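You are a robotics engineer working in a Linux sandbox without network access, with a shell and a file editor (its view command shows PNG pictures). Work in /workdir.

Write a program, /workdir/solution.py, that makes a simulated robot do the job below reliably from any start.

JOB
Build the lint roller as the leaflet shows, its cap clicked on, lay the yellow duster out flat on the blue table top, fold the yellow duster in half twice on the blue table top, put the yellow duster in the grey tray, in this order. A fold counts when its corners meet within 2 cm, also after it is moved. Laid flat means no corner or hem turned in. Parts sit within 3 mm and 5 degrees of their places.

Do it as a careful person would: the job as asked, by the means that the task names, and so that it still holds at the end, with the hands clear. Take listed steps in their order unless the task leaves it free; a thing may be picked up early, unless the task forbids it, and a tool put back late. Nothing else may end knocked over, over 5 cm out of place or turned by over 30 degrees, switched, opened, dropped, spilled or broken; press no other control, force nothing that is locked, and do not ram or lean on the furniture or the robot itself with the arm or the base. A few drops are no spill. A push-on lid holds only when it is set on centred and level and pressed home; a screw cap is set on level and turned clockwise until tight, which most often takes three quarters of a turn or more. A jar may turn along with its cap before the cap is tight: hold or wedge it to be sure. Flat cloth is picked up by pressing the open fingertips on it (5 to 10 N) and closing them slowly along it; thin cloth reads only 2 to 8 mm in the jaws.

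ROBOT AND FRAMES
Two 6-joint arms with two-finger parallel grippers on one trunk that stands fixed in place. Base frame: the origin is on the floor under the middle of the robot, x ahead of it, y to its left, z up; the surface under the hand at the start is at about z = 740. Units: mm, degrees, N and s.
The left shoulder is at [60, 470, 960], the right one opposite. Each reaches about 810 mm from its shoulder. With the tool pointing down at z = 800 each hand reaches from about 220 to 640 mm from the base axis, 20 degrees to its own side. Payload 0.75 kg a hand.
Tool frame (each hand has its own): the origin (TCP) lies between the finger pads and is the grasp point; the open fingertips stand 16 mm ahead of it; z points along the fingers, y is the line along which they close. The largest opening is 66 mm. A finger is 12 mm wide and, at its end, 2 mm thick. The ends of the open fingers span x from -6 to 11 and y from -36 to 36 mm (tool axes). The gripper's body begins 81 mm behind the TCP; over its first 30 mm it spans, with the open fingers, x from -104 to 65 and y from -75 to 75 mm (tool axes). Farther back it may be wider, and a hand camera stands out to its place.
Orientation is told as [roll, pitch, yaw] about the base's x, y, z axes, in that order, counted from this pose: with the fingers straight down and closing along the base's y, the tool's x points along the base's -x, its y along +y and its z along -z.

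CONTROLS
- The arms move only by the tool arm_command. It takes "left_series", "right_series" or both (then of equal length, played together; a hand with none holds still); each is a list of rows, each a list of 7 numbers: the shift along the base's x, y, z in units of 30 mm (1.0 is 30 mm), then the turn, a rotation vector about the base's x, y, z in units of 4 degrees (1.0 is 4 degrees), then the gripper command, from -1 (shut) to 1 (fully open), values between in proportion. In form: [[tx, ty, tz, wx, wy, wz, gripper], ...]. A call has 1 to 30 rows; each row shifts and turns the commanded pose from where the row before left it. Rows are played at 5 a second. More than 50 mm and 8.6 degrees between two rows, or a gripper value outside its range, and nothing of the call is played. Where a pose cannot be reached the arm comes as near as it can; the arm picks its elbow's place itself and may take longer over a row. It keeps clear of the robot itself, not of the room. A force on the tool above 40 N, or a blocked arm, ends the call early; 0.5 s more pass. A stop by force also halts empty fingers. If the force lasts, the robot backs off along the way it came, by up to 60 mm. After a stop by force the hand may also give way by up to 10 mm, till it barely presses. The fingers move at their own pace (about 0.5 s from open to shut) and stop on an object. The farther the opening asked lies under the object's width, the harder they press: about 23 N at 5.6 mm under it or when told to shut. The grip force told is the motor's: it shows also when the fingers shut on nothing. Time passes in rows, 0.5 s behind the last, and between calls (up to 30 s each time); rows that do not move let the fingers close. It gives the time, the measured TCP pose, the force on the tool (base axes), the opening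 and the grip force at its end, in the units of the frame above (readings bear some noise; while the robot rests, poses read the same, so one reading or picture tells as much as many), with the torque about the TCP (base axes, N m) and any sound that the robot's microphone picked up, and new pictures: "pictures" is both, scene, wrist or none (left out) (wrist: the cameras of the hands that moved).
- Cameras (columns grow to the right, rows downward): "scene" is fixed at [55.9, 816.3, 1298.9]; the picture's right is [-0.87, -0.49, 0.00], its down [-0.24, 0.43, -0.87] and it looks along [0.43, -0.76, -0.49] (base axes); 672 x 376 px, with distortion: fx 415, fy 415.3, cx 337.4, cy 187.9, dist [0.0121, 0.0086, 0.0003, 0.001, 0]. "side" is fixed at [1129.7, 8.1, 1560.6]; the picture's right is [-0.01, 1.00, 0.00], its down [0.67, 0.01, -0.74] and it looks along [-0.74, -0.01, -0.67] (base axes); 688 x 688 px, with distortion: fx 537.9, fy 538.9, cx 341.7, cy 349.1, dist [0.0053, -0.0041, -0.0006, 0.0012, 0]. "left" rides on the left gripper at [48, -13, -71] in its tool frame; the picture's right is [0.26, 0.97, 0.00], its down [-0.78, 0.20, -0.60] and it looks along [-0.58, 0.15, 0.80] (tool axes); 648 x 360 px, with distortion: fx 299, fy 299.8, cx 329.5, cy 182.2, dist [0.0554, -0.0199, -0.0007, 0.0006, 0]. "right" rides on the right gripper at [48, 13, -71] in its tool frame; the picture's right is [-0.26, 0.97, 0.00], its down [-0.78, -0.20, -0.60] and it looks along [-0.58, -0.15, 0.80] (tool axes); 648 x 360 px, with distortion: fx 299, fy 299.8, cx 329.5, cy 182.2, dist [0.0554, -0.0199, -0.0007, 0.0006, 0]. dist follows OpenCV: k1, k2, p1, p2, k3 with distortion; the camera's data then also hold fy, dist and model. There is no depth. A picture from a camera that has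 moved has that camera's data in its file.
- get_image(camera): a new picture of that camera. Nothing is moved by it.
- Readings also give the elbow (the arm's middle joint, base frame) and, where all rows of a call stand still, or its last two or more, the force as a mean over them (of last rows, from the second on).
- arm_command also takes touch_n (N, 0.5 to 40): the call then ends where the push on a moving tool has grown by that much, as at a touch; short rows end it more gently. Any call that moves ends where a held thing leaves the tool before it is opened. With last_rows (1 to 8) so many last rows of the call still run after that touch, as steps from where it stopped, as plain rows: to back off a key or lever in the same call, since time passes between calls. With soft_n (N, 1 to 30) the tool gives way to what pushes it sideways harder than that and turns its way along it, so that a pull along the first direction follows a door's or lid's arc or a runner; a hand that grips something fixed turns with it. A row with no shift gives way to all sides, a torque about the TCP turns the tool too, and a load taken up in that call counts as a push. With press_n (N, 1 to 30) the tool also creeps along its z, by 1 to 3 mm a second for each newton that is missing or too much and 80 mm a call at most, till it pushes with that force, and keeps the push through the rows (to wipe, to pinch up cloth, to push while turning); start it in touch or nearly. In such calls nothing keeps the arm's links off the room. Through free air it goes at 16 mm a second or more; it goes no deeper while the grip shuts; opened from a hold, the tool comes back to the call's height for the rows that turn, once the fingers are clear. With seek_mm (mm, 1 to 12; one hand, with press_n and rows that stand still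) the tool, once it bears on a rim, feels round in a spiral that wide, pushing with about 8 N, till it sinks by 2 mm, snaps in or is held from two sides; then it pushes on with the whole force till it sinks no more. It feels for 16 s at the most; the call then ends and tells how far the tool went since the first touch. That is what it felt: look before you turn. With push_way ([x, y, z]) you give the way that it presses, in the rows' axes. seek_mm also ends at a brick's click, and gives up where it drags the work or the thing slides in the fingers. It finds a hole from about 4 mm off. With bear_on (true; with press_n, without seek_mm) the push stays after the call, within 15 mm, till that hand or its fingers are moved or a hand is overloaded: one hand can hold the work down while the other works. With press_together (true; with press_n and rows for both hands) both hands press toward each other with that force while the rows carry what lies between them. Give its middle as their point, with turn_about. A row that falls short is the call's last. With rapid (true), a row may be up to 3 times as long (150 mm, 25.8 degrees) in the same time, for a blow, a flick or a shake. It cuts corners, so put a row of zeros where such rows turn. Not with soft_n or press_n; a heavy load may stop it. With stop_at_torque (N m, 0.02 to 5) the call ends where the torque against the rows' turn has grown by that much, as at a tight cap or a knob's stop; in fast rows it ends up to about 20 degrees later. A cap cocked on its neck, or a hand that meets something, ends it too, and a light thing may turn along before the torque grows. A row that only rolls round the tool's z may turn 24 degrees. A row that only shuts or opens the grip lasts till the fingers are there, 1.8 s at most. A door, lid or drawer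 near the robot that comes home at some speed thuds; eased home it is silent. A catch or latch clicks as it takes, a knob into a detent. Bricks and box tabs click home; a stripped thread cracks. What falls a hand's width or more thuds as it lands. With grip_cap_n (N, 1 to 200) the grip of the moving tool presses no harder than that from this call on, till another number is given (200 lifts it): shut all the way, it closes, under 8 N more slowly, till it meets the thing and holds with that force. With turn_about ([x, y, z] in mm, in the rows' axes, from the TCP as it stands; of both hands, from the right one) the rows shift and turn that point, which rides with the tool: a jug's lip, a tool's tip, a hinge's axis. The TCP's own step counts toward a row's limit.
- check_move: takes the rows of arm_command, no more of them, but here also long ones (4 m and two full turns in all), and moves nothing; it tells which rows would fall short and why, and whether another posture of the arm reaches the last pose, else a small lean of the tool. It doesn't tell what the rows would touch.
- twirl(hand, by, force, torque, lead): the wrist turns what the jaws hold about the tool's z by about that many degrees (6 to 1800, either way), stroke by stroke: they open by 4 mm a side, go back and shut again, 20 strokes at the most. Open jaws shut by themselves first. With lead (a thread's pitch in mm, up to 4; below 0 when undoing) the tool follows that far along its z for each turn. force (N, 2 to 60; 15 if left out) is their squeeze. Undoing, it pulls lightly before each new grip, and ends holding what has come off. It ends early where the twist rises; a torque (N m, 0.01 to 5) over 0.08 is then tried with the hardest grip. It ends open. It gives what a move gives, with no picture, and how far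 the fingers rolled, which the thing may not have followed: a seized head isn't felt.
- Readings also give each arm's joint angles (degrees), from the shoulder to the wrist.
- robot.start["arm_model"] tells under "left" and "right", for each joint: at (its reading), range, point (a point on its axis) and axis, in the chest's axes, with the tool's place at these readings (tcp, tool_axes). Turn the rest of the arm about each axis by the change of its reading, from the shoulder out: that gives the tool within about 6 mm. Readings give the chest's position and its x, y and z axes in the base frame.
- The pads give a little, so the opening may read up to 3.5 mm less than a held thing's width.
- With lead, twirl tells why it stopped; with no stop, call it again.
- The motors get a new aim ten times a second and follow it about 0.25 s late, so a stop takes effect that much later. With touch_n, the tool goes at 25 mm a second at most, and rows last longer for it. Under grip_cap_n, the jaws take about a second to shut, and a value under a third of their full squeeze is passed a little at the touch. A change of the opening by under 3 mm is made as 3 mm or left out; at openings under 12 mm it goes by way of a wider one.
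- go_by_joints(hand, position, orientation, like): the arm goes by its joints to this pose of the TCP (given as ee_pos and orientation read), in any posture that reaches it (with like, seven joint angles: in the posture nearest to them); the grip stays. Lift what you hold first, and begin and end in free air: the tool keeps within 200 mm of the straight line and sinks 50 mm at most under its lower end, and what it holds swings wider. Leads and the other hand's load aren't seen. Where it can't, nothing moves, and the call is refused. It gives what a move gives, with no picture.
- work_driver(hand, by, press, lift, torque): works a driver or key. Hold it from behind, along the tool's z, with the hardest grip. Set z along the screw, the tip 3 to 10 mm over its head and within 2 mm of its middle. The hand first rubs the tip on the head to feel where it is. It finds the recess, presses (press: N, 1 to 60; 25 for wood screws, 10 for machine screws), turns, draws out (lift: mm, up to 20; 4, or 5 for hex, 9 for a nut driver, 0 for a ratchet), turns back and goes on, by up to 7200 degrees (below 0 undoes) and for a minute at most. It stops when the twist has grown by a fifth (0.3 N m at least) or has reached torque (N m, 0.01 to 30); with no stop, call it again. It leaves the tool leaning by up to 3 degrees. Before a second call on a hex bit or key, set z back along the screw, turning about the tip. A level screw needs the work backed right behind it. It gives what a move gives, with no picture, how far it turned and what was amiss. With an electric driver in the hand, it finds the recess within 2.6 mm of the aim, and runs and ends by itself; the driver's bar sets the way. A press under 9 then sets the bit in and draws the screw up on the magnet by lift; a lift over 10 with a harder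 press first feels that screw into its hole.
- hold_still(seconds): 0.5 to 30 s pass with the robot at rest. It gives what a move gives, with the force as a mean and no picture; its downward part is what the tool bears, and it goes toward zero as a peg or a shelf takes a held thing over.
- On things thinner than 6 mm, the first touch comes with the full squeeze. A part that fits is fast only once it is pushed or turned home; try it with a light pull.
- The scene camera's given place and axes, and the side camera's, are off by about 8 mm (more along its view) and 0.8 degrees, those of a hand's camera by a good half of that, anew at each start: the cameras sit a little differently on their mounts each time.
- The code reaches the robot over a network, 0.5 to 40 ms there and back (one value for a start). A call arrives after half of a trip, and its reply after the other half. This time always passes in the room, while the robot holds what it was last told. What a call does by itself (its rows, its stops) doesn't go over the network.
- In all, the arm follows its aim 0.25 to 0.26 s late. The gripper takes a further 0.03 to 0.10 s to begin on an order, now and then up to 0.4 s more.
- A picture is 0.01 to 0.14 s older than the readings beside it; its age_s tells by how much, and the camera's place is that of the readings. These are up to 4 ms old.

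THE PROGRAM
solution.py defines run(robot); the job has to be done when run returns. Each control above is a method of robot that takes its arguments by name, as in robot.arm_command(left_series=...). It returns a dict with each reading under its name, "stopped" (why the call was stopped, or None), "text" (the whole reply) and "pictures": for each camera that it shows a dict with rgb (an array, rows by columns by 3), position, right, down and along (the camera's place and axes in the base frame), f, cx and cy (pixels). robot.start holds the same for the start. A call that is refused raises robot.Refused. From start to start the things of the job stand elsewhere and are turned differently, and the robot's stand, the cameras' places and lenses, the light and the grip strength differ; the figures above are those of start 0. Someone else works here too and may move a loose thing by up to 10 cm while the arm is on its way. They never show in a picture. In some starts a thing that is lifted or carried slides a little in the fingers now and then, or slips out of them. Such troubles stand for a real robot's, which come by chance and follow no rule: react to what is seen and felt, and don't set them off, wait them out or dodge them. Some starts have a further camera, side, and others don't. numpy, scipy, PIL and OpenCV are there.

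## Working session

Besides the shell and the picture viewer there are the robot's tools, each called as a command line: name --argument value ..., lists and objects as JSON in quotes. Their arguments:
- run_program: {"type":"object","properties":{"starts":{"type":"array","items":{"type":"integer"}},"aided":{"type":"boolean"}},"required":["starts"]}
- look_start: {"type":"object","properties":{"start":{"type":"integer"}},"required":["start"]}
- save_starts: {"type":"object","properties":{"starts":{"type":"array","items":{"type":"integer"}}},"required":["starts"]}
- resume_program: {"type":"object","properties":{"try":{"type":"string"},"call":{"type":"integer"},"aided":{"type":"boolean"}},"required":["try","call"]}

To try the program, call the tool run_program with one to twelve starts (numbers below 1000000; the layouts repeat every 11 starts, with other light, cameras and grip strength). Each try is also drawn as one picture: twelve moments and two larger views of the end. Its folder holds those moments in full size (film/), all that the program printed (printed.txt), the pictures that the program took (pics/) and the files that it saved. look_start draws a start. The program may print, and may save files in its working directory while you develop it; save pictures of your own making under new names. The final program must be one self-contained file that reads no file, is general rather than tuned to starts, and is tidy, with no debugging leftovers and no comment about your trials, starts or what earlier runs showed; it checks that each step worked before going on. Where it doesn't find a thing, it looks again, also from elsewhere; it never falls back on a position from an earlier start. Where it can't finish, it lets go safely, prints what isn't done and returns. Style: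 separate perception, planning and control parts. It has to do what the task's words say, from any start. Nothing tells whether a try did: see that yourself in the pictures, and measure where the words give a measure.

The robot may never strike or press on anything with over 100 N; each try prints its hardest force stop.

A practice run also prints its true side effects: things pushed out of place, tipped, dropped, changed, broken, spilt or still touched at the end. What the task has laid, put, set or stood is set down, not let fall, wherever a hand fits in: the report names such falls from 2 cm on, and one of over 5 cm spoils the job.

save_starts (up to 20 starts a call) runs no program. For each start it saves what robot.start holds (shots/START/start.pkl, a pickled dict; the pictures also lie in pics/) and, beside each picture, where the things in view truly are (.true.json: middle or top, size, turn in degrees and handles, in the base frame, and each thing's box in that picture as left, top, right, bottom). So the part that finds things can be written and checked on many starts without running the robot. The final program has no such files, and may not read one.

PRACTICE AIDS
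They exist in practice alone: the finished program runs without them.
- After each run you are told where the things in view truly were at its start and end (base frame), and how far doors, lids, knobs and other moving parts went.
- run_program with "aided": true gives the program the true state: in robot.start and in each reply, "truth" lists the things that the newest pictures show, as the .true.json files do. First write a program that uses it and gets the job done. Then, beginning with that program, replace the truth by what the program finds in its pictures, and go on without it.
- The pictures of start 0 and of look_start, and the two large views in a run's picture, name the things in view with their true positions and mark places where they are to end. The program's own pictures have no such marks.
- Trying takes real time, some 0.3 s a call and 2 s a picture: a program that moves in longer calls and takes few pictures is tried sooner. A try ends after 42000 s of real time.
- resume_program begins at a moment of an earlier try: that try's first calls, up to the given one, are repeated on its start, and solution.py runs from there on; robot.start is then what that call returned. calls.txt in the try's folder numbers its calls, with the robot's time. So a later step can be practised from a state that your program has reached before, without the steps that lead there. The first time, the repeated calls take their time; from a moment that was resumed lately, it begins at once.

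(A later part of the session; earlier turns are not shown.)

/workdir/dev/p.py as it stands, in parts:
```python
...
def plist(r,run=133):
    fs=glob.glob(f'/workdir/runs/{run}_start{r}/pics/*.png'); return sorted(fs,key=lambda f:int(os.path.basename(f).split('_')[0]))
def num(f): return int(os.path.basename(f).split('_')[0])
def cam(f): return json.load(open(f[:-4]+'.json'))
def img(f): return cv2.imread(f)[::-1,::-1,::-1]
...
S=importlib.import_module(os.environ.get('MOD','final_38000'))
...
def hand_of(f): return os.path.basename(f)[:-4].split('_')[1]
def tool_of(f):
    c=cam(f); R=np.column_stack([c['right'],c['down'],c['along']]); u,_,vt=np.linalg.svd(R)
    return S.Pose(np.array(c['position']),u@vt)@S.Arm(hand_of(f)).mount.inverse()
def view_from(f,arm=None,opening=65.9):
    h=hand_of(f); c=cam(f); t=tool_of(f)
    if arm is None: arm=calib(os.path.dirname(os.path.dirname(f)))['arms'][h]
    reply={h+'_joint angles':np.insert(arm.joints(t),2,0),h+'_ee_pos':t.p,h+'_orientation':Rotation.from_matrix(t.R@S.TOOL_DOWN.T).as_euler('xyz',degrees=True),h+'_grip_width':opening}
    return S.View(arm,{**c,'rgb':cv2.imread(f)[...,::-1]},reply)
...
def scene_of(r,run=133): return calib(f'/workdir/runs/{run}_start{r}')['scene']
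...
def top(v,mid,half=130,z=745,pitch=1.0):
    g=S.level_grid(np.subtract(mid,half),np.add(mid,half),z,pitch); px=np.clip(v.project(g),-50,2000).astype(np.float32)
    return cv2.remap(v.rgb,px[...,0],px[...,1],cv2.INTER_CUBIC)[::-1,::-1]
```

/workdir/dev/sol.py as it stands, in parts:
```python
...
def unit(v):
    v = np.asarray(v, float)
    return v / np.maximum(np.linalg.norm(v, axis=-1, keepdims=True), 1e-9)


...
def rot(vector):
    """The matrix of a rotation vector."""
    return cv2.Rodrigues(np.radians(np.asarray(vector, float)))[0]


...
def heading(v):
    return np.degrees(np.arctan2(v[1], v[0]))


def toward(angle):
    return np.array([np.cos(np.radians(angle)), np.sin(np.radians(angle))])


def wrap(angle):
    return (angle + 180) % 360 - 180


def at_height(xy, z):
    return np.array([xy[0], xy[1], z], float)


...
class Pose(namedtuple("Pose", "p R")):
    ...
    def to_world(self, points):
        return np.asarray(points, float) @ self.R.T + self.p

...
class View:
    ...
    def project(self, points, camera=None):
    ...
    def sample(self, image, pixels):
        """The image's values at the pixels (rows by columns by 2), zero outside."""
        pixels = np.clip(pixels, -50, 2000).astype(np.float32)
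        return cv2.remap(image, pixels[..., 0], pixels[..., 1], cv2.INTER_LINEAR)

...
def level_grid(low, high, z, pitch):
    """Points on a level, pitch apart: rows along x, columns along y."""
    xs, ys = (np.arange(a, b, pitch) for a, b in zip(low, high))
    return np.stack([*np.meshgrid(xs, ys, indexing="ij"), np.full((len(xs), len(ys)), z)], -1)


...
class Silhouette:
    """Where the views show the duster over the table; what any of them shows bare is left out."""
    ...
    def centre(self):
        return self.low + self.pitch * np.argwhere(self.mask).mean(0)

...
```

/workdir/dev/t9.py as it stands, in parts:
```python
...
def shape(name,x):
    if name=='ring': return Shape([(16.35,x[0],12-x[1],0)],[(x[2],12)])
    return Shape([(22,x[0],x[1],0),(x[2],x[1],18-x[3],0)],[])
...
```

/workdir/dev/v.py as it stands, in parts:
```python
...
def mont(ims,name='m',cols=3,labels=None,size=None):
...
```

```bash
cd /workdir && cat >> dev/p.py <<'EOF'
def aim(f):
    """where a gaze looks, and from how far"""
    t=tool_of(f); c=cam(f); az=S.heading(t.R[:,1])-90
    d=S.rot(-17*S.at_height(S.toward(az+90),0))@t.R[:,2]; k=(740-c['position'][2])/d[2]
    return np.array(c['position'][:2])+k*d[:2],k
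def kinds(r,run=133):
    out=[]
    for f in plist(r,run):
        if num(f)<300: continue
        p,k=aim(f); t=tool_of(f); az=S.wrap(S.heading(t.R[:,1])-90)
        out.append((num(f),hand_of(f)[0],round(k),p.round(),round(az),round(t.to_world(S.TIPS)[2]-740),f))
    return out
EOF
cat > /tmp/m1.py <<'EOF'
import sys; sys.path.insert(0,'/workdir/dev')
from p import *
ims=[];lab=[]
for r in (124,129,130,132,135,127):
    K=kinds(r)
    i=max(j for j,k in enumerate(K) if k[2]<300)
    sel=[K[i]]+K[i+1::2]
    row=[]
    for k in sel:
        v=view_from(k[-1]); c=S.Silhouette([v],*S.CLOTH_AREA,2.0,747); mid=c.centre() if k is not K[i] else S.Silhouette([view_from(K[i-2][-1])],*S.CLOTH_AREA,2.0,747).centre()
        im=top(v,mid,120,747)
        row.append((np.rot90(im) if k is K[i] else im,f'{r} {k[0]}'))
    row=row[:-2]+[(np.zeros_like(im),'')]*(8-len(row))+row[-2:]
    ims+=[a for a,b in row]; lab+=[b for a,b in row]
mont(ims,'m',8,lab,(240,240))
EOF
python3 /tmp/m1.py
```

```text
(no output)
```

View /workdir/view/m.png

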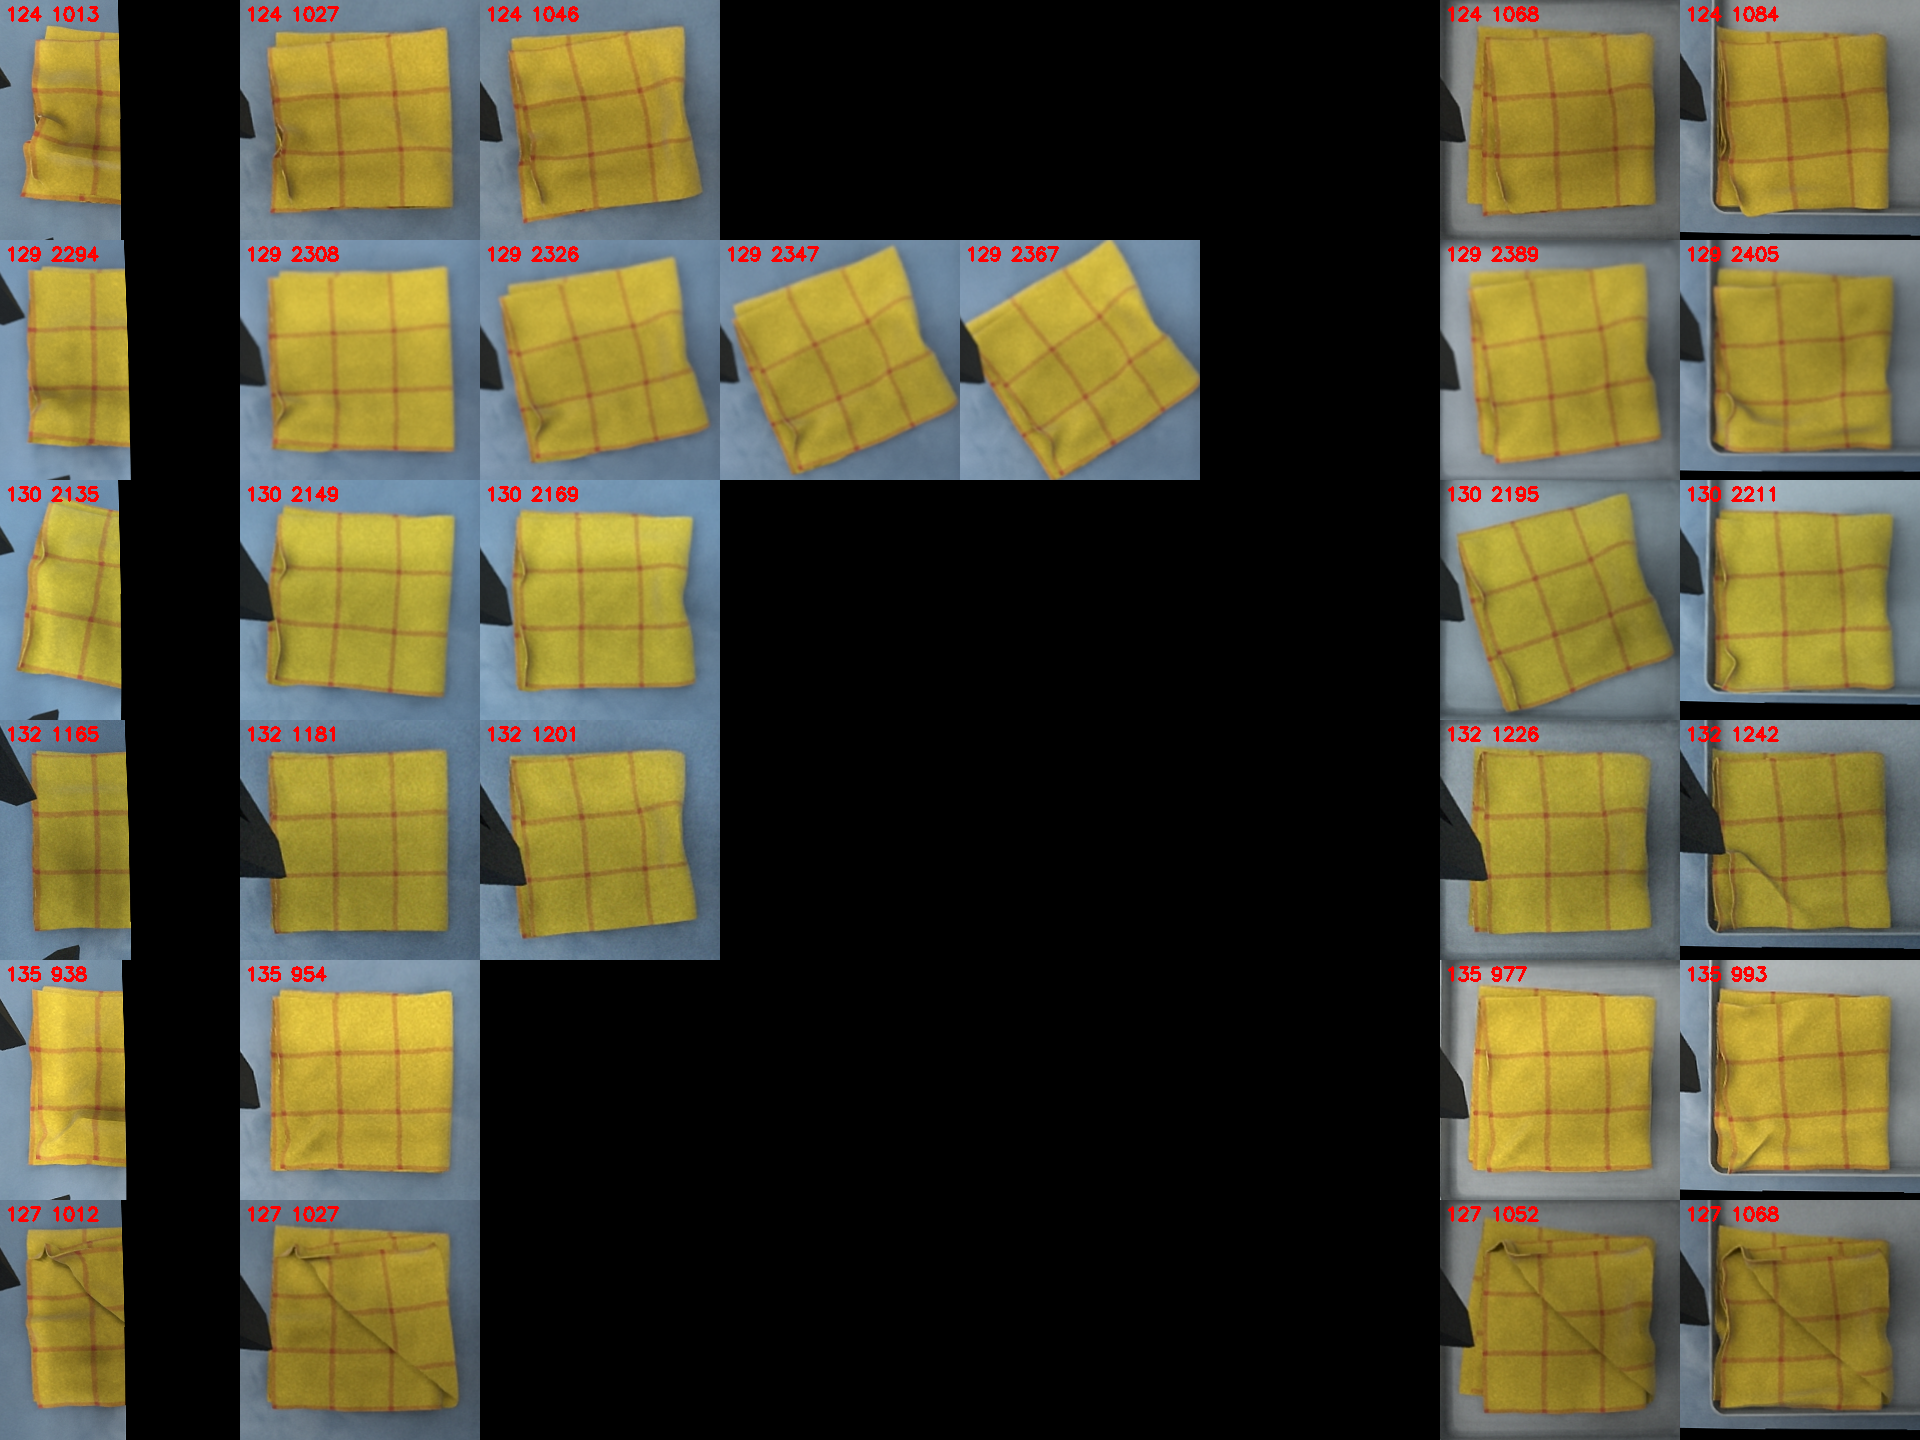

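```bash
cd /workdir && cat dev/cl.py | cut -c1-260; ls -d runs/12[4-9]_* runs/13[01]_*; for f in runs/129_*/out.txt runs/130_*/out.txt runs/131_*/out.txt; do echo $f; grep -v "level\|RECT" $f | cut -c1-210 | head -40; done
```

```text
def duster(rig,cam='side',tag=''):
    rig.robot.get_image(camera='side' if 'side' in rig.robot.start['pictures'] else 'scene'); t=SPY[0].truth.get('duster')
    if t is None: note(tag); return np.zeros((4,3))
    note(tag,[[int(x) for x in c] for c in t['own_corners']],'open',t['lies_open'],'top',t['top_z'],{k:v for k,v in t.items() if k not in('name','centre','corners','top_z','own_corners','lies_open')} or '')
    return np.array(t['own_corners'])
def START(): return int(os.getcwd().split('start')[-1])
def show(sil,tag,marks=(),corners=True):
    im=np.zeros((*sil.mask.shape,3),np.float32); w=np.zeros(sil.mask.shape,np.float32)
    for v in sil.views:
        px=v.project(sil.grid); ray=unit(sil.grid-v.camera.p); k=v.sample(v.free.astype(np.float32),px)*ray[...,2]**2
        better=k>w; im[better]=v.sample(v.smooth,px)[better]; w=np.maximum(w,k)
    s=2 if sil.pitch>=1 else 1
    im=cv2.resize((255*(im/255)**0.8).astype(np.uint8),None,fx=s,fy=s,interpolation=cv2.INTER_CUBIC); f=lambda p:tuple(int(round(u)) for u in ((np.asarray(p)[:2]-sil.low)/sil.pitch+.5)[::-1]*s)
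    for p,k in zip(sil.rim[::3],sil.sure[::3]): im[f(p)[::-1][0]%im.shape[0],f(p)[::-1][1]%im.shape[1]]=(0,0,255) if k else (255,0,255)
    for p in marks: cv2.circle(im,f(p),3,(255,0,0),-1)
    if corners and 'duster' in SPY[0].truth:
        for p in SPY[0].truth['duster']['own_corners']: cv2.circle(im,f(p),5,(0,255,0),1)
    if sil.pitch>1.5 and sil.area>0:
        c=f(sil.centre()); im=cv2.getRectSubPix(im,(520,520),c)
    cv2.imwrite(f'sil_{SPY[0].n:03d}_{tag}.png',im[::-1,::-1,::-1])
def RUN(): return int(os.getcwd().split('/')[-1].split('_')[0])
def own(rig):
    rig.robot.get_image(camera='side'); return np.array(SPY[0].truth['duster']['own_corners'])[:,:2]
LIMIT=4300
def budget():
    if time.time()-SPY[0].t0>LIMIT: raise Failure('dev time limit')
def gaps(rig,tag):
    c=duster(rig,tag=tag); note('GAPS',np.sort(norm(c[:,None,:2]-c[None,:,:2])[np.triu_indices(4,1)]).round(),'rel',(c-c.mean(0)).round().astype(int).tolist()); return c
def closeup(rig,tag):
    c=gaps(rig,tag); mid=np.array(SPY[0].truth['duster']['centre'][:2]) if 'duster' in SPY[0].truth else None
    if c[0,0]>0:
        for g in [c] if tag!='=FOLD1' else [c[np.argsort(c[:,1])[k:k+2]] for k in (2,0)]:
            p=g[g[:,2].argmin(),:2]; gaze(rig,'right',[p+40*unit(mid-p)-20*toward(15)],230,15)
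        note('closeup')
def layers(rig,tag,inward,along,off=0):
    rig.robot.get_image(camera='side' if 'side' in rig.robot.start['pictures'] else 'scene'); t=SPY[0].truth.get('duster'); tips=rig.tips('right')
    c=np.array(t['own_corners']) if t else np.zeros((4,3)); d=c-tips
    note('=L',tag,'w',rig.width('right'),tips,np.c_[-d[:,:2]@inward+off,-d[:,:2]@along,d[:,2]].round().astype(int).tolist())
runs/125_start114
runs/126_start112
runs/127_start114
runs/128_start114
runs/129_start114
runs/130_start114
runs/131_start114
runs/129_start114/out.txt
[854] t=1205 rt=49 =L down w 4.0 [ 430.2 -385.1  750.2] [[1, 27, 32], [12, 10, 2], [1, 25, 9], [0, 28, 28]]
[857] t=1208 rt=76 =L opened w 43.8 [ 448.4 -384.3  753.4] [[30, 25, 15], [26, 14, -4], [8, 31, -8], [25, 34, -6]]
[864] t=1213 rt=93 =SWEPT [[464, -406, 766], [451, -401, 748], [433, -417, 756], [450, -421, 753]] open 0.26 top 773.0 
[864] t=1213 rt=93 GAPS [14. 17. 20. 21. 24. 33.] rel [[14, 5, 10], [2, 10, -8], [-16, -6, 0], [0, -10, -3]]
[870] t=1223 rt=143   ironed [array([ 443.3, -385.3,  751.1])]
[876] t=1227 rt=159 =IRON [[471, -412, 750], [454, -407, 748], [436, -417, 752], [451, -424, 745]] open 0.26 top 766.0 
[876] t=1227 rt=159 GAPS [17. 17. 18. 21. 23. 35.] rel [[18, 3, 1], [1, 8, -1], [-17, -2, 3], [-2, -9, -4]]
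[884] t=1239 rt=194   ironed [array([ 443.4, -400.8,  751.7])]
[890] t=1243 rt=205 =IRON [[472, -413, 749], [456, -407, 747], [437, -417, 750], [454, -426, 745]] open 0.27 top 766.0 
[890] t=1243 rt=205 GAPS [17. 19. 19. 21. 22. 35.] rel [[17, 3, 1], [1, 9, -1], [-18, -1, 2], [-1, -10, -3]]
[891] t=1243 rt=205 =END [[472, -413, 749], [456, -407, 747], [437, -417, 750], [454, -426, 745]] open 0.27 top 766.0 
[891] t=1243 rt=205 GAPS [17. 19. 19. 21. 22. 35.] rel [[17, 3, 1], [1, 9, -1], [-18, -1, 2], [-1, -10, -3]]
[893] t=1248 rt=208 closeup
runs/130_start114/out.txt
[887] t=1244 rt=6 GAPS [ 2. 14. 16. 27. 28. 30.]
[887] t=1244 rt=6   corner [ 478.  -423.9] [ 531. -475.]
[895] t=1258 rt=59   corner slid [ 462.8 -398.5  749.6] [ 460.3 -404.3  749. ]
[896] t=1258 rt=60 slid [[510, -447, 755], [509, -448, 745], [506, -451, 756], [504, -458, 750]] open 0.22 top 781.0 
[896] t=1258 rt=60 GAPS [ 1.  4.  6.  7. 11. 13.] rel [[3, 4, 4], [2, 3, -6], [-1, 0, 4], [-3, -7, -2]]
[902] t=1262 rt=82 =END [[510, -448, 754], [509, -448, 745], [505, -451, 756], [502, -458, 750]] open 0.23 top 780.0 
[902] t=1262 rt=82 GAPS [ 1.  5.  6.  8. 12. 13.] rel [[4, 3, 3], [2, 3, -6], [-2, 0, 5], [-4, -7, -1]]
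[904] t=1266 rt=85 closeup
runs/131_start114/out.txt
[806] t=1135 rt=5 GAPS [ 4.  9. 10. 12. 13. 15.]
[813] t=1148 rt=48   corner slid [398.  -60.3 744.2] [394. -63. 745.]
[814] t=1148 rt=49 slid [[309, 25, 749], [317, 22, 742], [321, 24, 743], [321, 34, 741]] open 0.26 top 762.0 
[814] t=1148 rt=49 GAPS [ 4.  9. 10. 12. 13. 15.] rel [[-8, -1, 5], [0, -4, -2], [4, -2, -1], [4, 8, -3]]
[824] t=1158 rt=67 GAPS [ 4.  9. 10. 11. 13. 15.]
[837] t=1180 rt=126   gathered [8.6] [array([ 407.1, -100.9,  743.3])]
[843] t=1183 rt=149 scooped 5.1 [[309, 30, 750], [317, 29, 742], [321, 31, 743], [321, 42, 741]] open 0.24 top 780.0 
[843] t=1183 rt=149 GAPS [ 4.  8. 11. 12. 14. 17.] rel [[-8, -3, 6], [0, -4, -2], [4, -2, -1], [4, 9, -3]]
[850] t=1194 rt=174 GAPS [ 4.  9. 10. 12. 12. 18.]
[864] t=1216 rt=239   gathered [6.2] [array([415.2, -88.6, 743.5])]
[870] t=1220 rt=257 scooped 5.1 [[294, 26, 750], [303, 29, 742], [306, 31, 743], [304, 41, 741]] open 0.24 top 778.0 
[870] t=1220 rt=257 GAPS [ 4.  9. 10. 12. 13. 18.] rel [[-8, -6, 6], [1, -3, -2], [4, -1, -1], [2, 9, -3]]
[877] t=1230 rt=275 GAPS [ 4.  9. 10. 12. 13. 17.]
[889] t=1249 rt=326   gathered [6.2] [array([416.5, -76.1, 743.3])]
[895] t=1254 rt=351 scooped 5.1 [[293, 17, 750], [301, 22, 742], [304, 24, 743], [302, 33, 741]] open 0.23 top 781.0 
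[895] t=1254 rt=351 GAPS [ 4.  9.  9. 11. 13. 18.] rel [[-7, -7, 6], [1, -2, -2], [4, 0, -1], [2, 9, -3]]
[902] t=1263 rt=370 GAPS [ 4.  9. 10. 12. 13. 18.]
  [913] main/put_in_tray/take_packet/gather/play stop: stopped in row 13 (right hand): the held thing left the tool; the commanded pose is now the measured one | sound: None
[914] t=1282 rt=416   gathered [6.6] [array([422.8, -91.9, 744.9])]
[920] t=1286 rt=430 scooped 6.6 [[301, -4, 749], [310, 2, 742], [313, 4, 743], [310, 13, 741]] open 0.23 top 795.0 
[920] t=1286 rt=430 GAPS [ 4.  9. 11. 11. 14. 19.] rel [[-8, -8, 5], [2, -2, -2], [4, 0, -1], [2, 9, -3]]
[923] t=1294 rt=470 in [[292, -279, 754], [305, -271, 746], [307, -273, 747], [307, -263, 746]] open 0.23 top 802.0 
[923] t=1294 rt=470 GAPS [ 3.  8. 10. 15. 16. 22.] rel [[-11, -8, 6], [2, 0, -2], [4, -2, -1], [4, 8, -2]]
[930] t=1303 rt=489 GAPS [ 2.  9. 10. 16. 17. 23.]
[930] t=1303 rt=489 INTRAY [[-85.0, -103.0], [90.0, -88.0], [90.0, 85.0], [-100.0, 81.0]]
[931] t=1303 rt=490 =IN [[291, -278, 754], [305, -271, 746], [307, -272, 747], [307, -262, 745]] open 0.27 top 770.0 
[931] t=1303 rt=490 GAPS [ 2.  9. 10. 16. 17. 23.] rel [[-12, -7, 6], [2, 0, -2], [4, -1, -1], [4, 9, -3]]
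[938] t=1316 rt=531   corner slid [ 339.5 -275.   749.4] [ 331.3 -275.3  749. ]
[939] t=1316 rt=532 slid [[270, -224, 754], [276, -221, 752], [278, -224, 752], [285, -221, 752]] open 0.25 top 771.0 
[939] t=1316 rt=532 GAPS [ 4.  7.  8.  8.  9. 15.] rel [[-7, -2, 2], [-1, 2, 0], [1, -2, 0], [8, 2, 0]]
[948] t=1326 rt=549   corner area 0.9491591836734694 [122. 128.]
[949] t=1326 rt=550 =END [[270, -224, 755], [276, -221, 753], [278, -224, 753], [284, -220, 753]] open 0.25 top 771.0 
[949] t=1326 rt=550 GAPS [ 4.  7.  7.  8.  8. 15.] rel [[-7, -2, 2], [-1, 1, 0], [1, -2, 0], [7, 2, 0]]
[951] t=1329 rt=552 closeup
```

```bash
cd /workdir && cat >> dev/p.py <<'EOF'
def groups(r,run=133):
    G=[]
    for k in kinds(r,run):
        ok=(370<k[2]<435 or 205<k[2]<270) and k[0]>385 and k[5]>60 and abs(abs(k[4])-90)>4 or (k[1]=='l' and 370<k[2]<435 and k[0]>385)
        if not ok: G.append([]); continue
        if G and G[-1] and G[-1][-1][1]==k[1] and k[0]-G[-1][-1][0]<=3 and abs(G[-1][-1][2]-k[2])<40: G[-1].append(k)
        else: G.append([k])
    return [g for g in G if g]
def stitch(views,mid,half,pitch,z=742):
    g=S.level_grid(np.subtract(mid,half),np.add(mid,half),z,pitch); im=np.zeros((*g.shape[:2],3),np.uint8); w=np.zeros(g.shape[:2])
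    for v in views:
        px=np.clip(v.project(g),-50,2000).astype(np.float32); ray=S.unit(g-v.camera.p); k=v.sample(v.free.astype(np.float32),px)*ray[...,2]**2
        b=k>w; im[b]=cv2.remap(v.rgb,px[...,0],px[...,1],cv2.INTER_CUBIC)[b]; w=np.maximum(w,k)
    return im[::-1,::-1]
S.crispness=lambda im:1.0
def story(r,name,lo=0,hi=9999,cols=10,size=190,near=False,run=133):
    sc=scene_of(r,run); ims=[];lab=[]
    for g in groups(r,run):
        if not lo<=g[0][0]<=hi or (g[0][2]<300 and not near): continue
        g=[k for k in g if k[3][1]>sc.tray.p[1]+150][-3:]
        if not g: continue
        vs=[view_from(k[-1]) for k in g]
        ims.append(stitch(vs,[420,sc.tray.p[1]+330],250,500/size) if g[0][2]>300 else stitch(vs,np.mean([k[3] for k in g],0),95,190/size)); lab.append(f'{g[0][0]}{g[0][1]}{len(g)}')
    return ims,lab
EOF
cat > /tmp/m1.py <<'EOF'
import sys; sys.path.insert(0,'/workdir/dev')
from p import *
ims,lab=story(int(sys.argv[1]),'m')
mont(ims,'m',10,lab,(190,190))
EOF
time python3 /tmp/m1.py 134
```

```text
real	0m2.361s
user	0m2.103s
sys	0m0.117s
```

View /workdir/view/m.png

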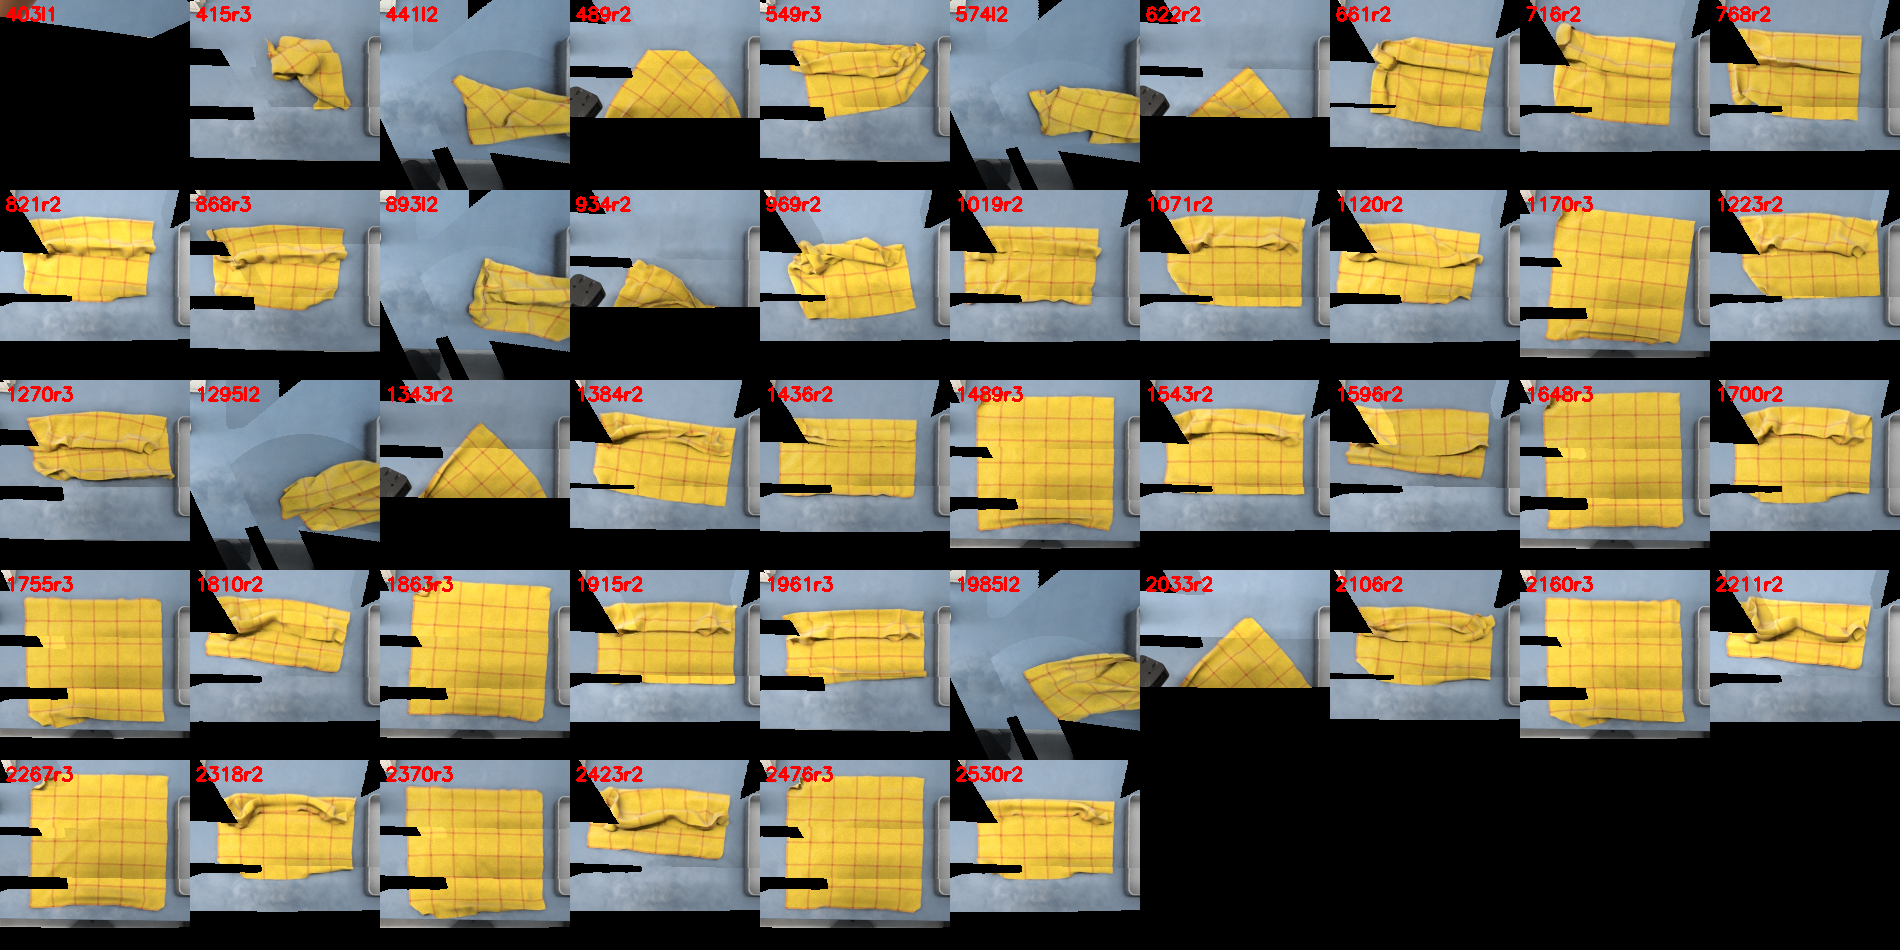

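```bash
cd /workdir && cat > /tmp/m2.py <<'EOF'
import sys; sys.path.insert(0,'/workdir/dev')
from p import *
K=kinds(134); ims=[];lab=[]
for k in K:
    if k[1]=='l' and 205<k[2]<270 and k[0]>1000:
        if lab and k[0]-int(lab[-1])<4: continue
        ims.append(img(k[-1])[150:360,220:430]); lab.append(str(k[0]))
mont(ims,'m',8,lab,(240,240))
ims=[];lab=[]
for r in (126,133):
    a,b=story(r,'m'); ims+=a[1:]; lab+=b[1:]
    while len(ims)%10: ims.append(0*ims[0]); lab.append('')
mont(ims,'m2',10,lab,(190,190))
EOF
time python3 /tmp/m2.py
```

```text
real	0m4.674s
user	0m3.975s
sys	0m0.235s
```

View /workdir/view/m.png

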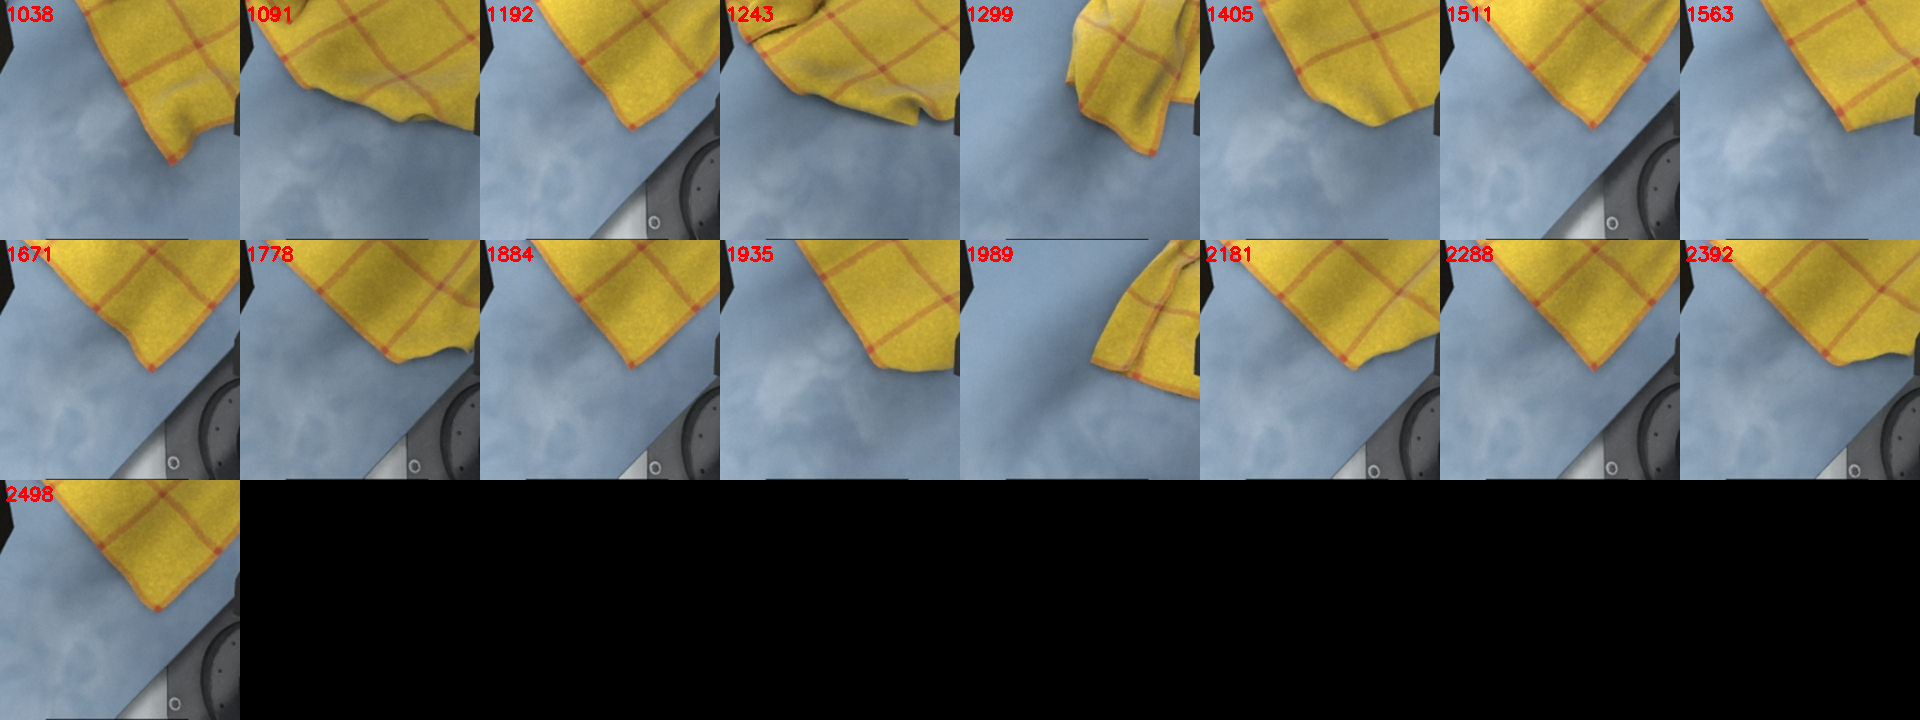

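View /workdir/view/m2.png

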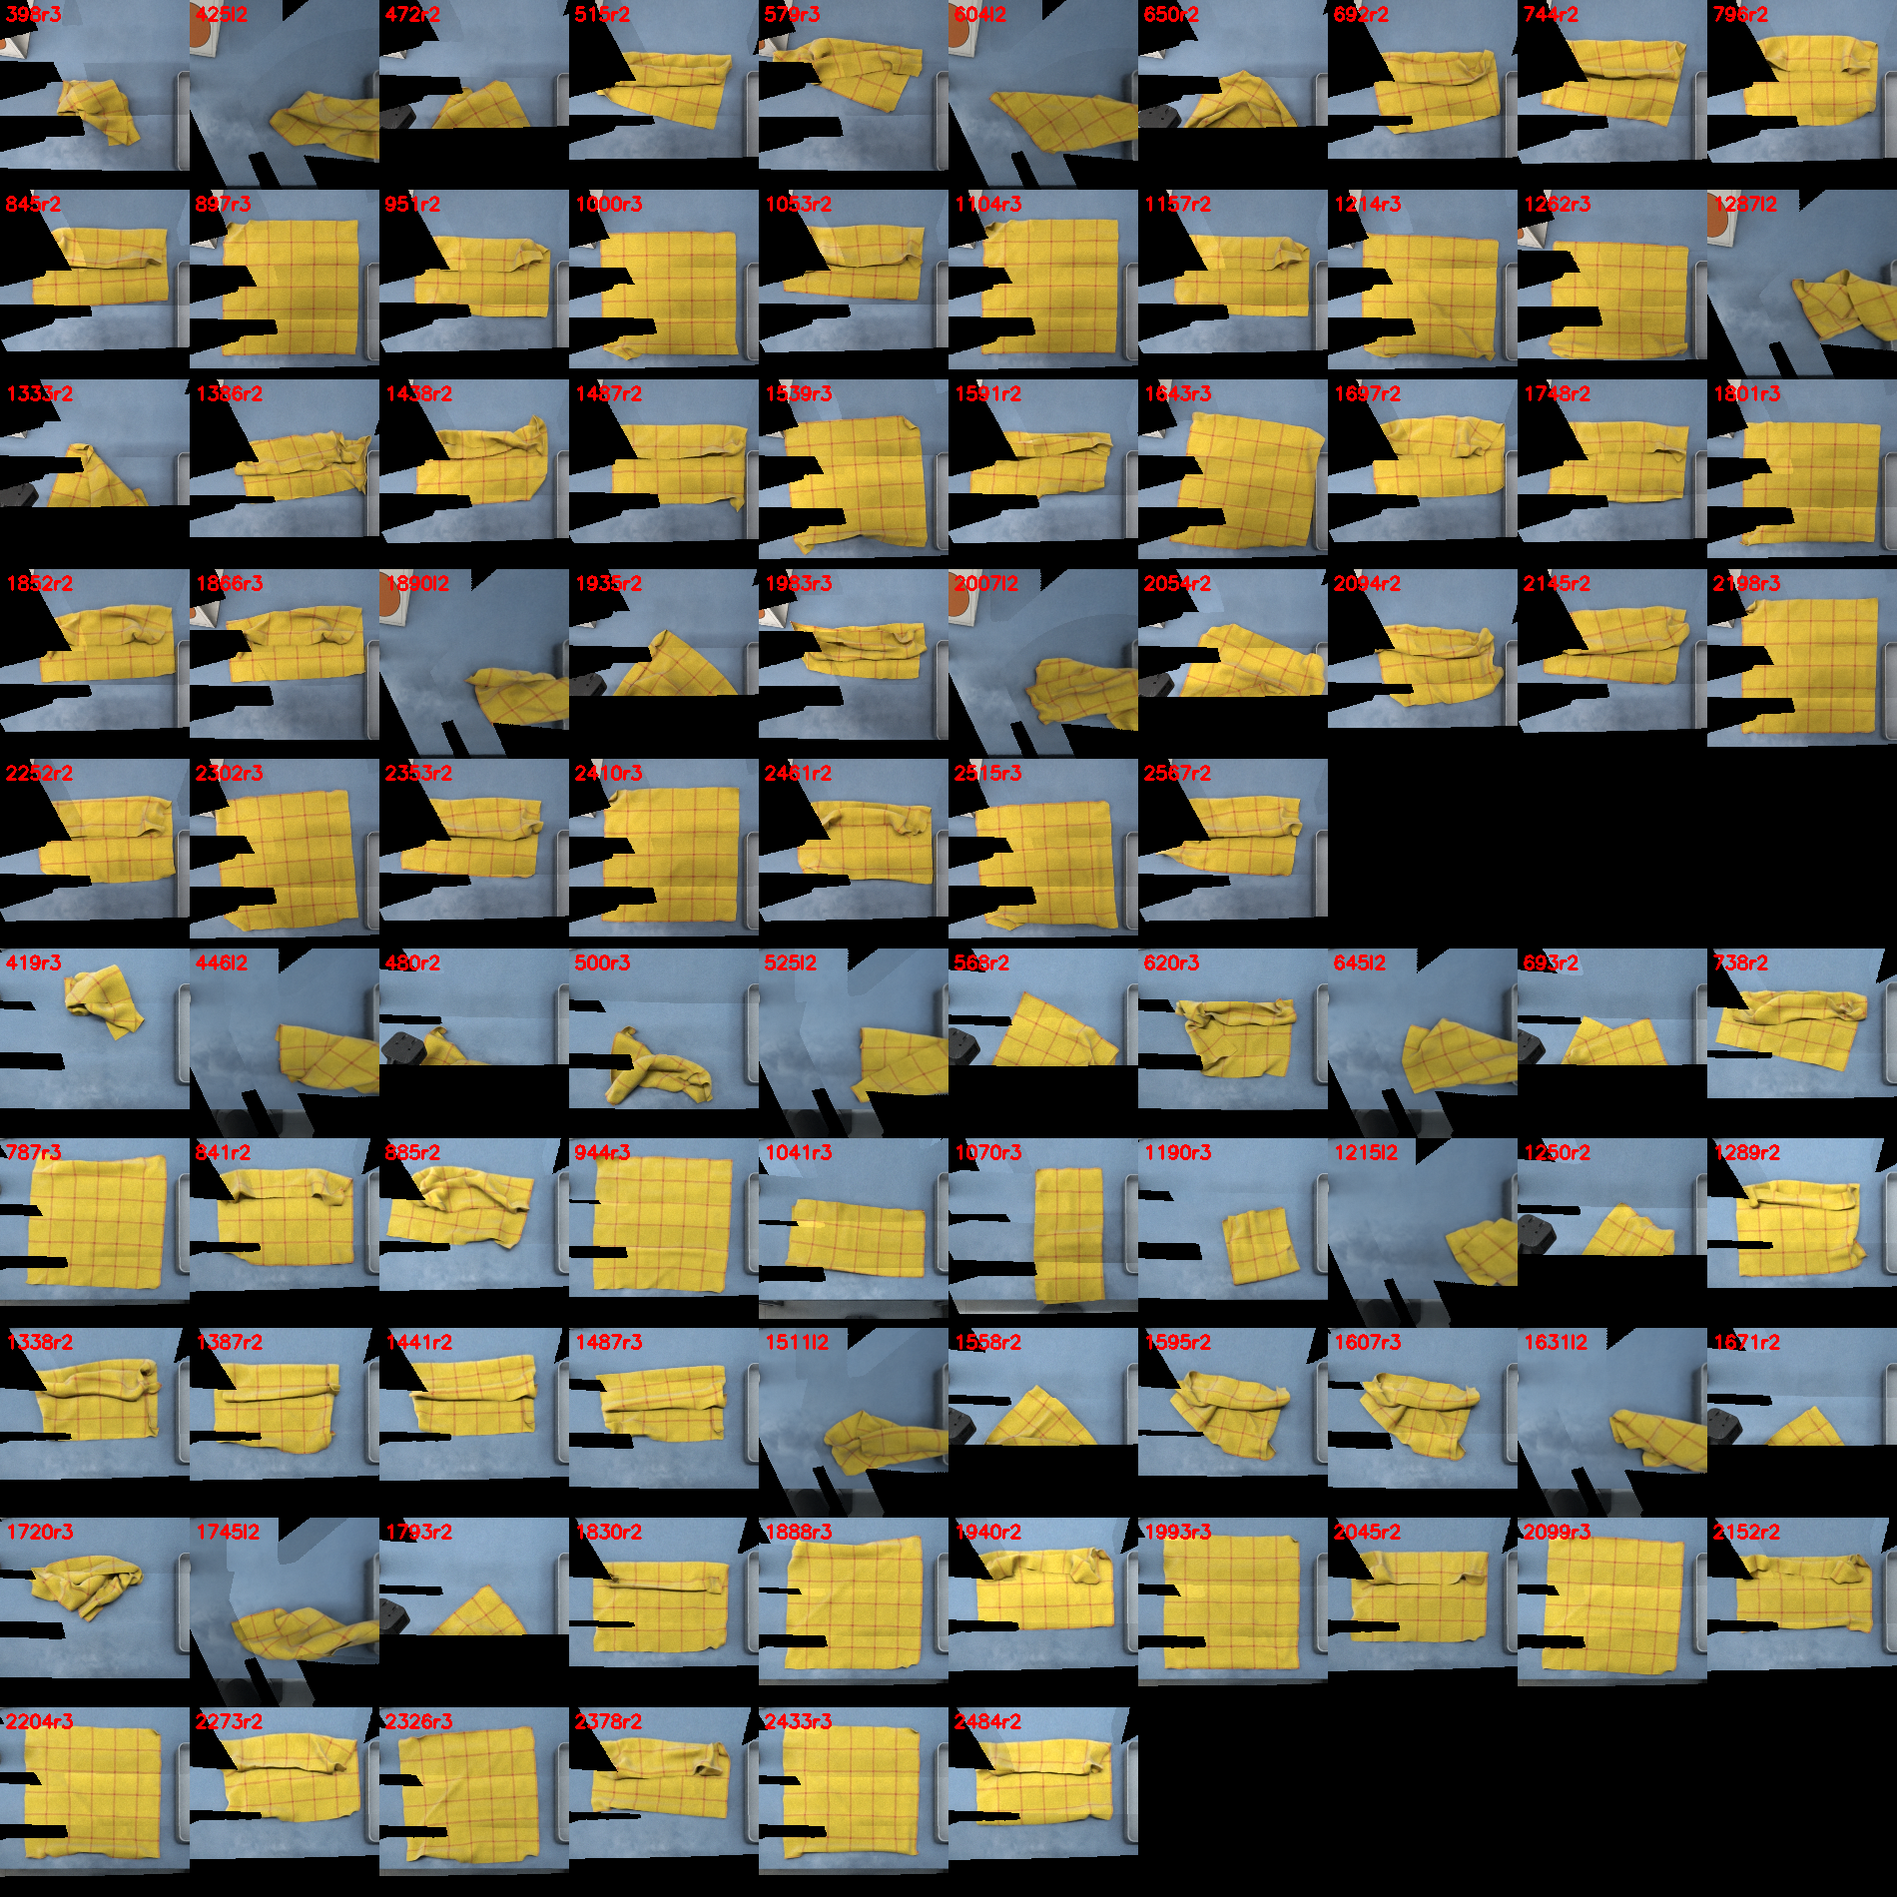

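```bash
cd /workdir && cat > /tmp/m2.py <<'EOF'
import sys; sys.path.insert(0,'/workdir/dev')
from p import *
ims=[];lab=[]
for r in map(int,sys.argv[2:]):
    a,b=story(r,'m',size=160); b[1]=f'{r}:'+b[1]; ims+=a[1:]; lab+=b[1:]
mont(ims,sys.argv[1],12,lab,(160,160))
EOF
python3 /tmp/m2.py m 125 131 130 129
```

```text
(no output)
```

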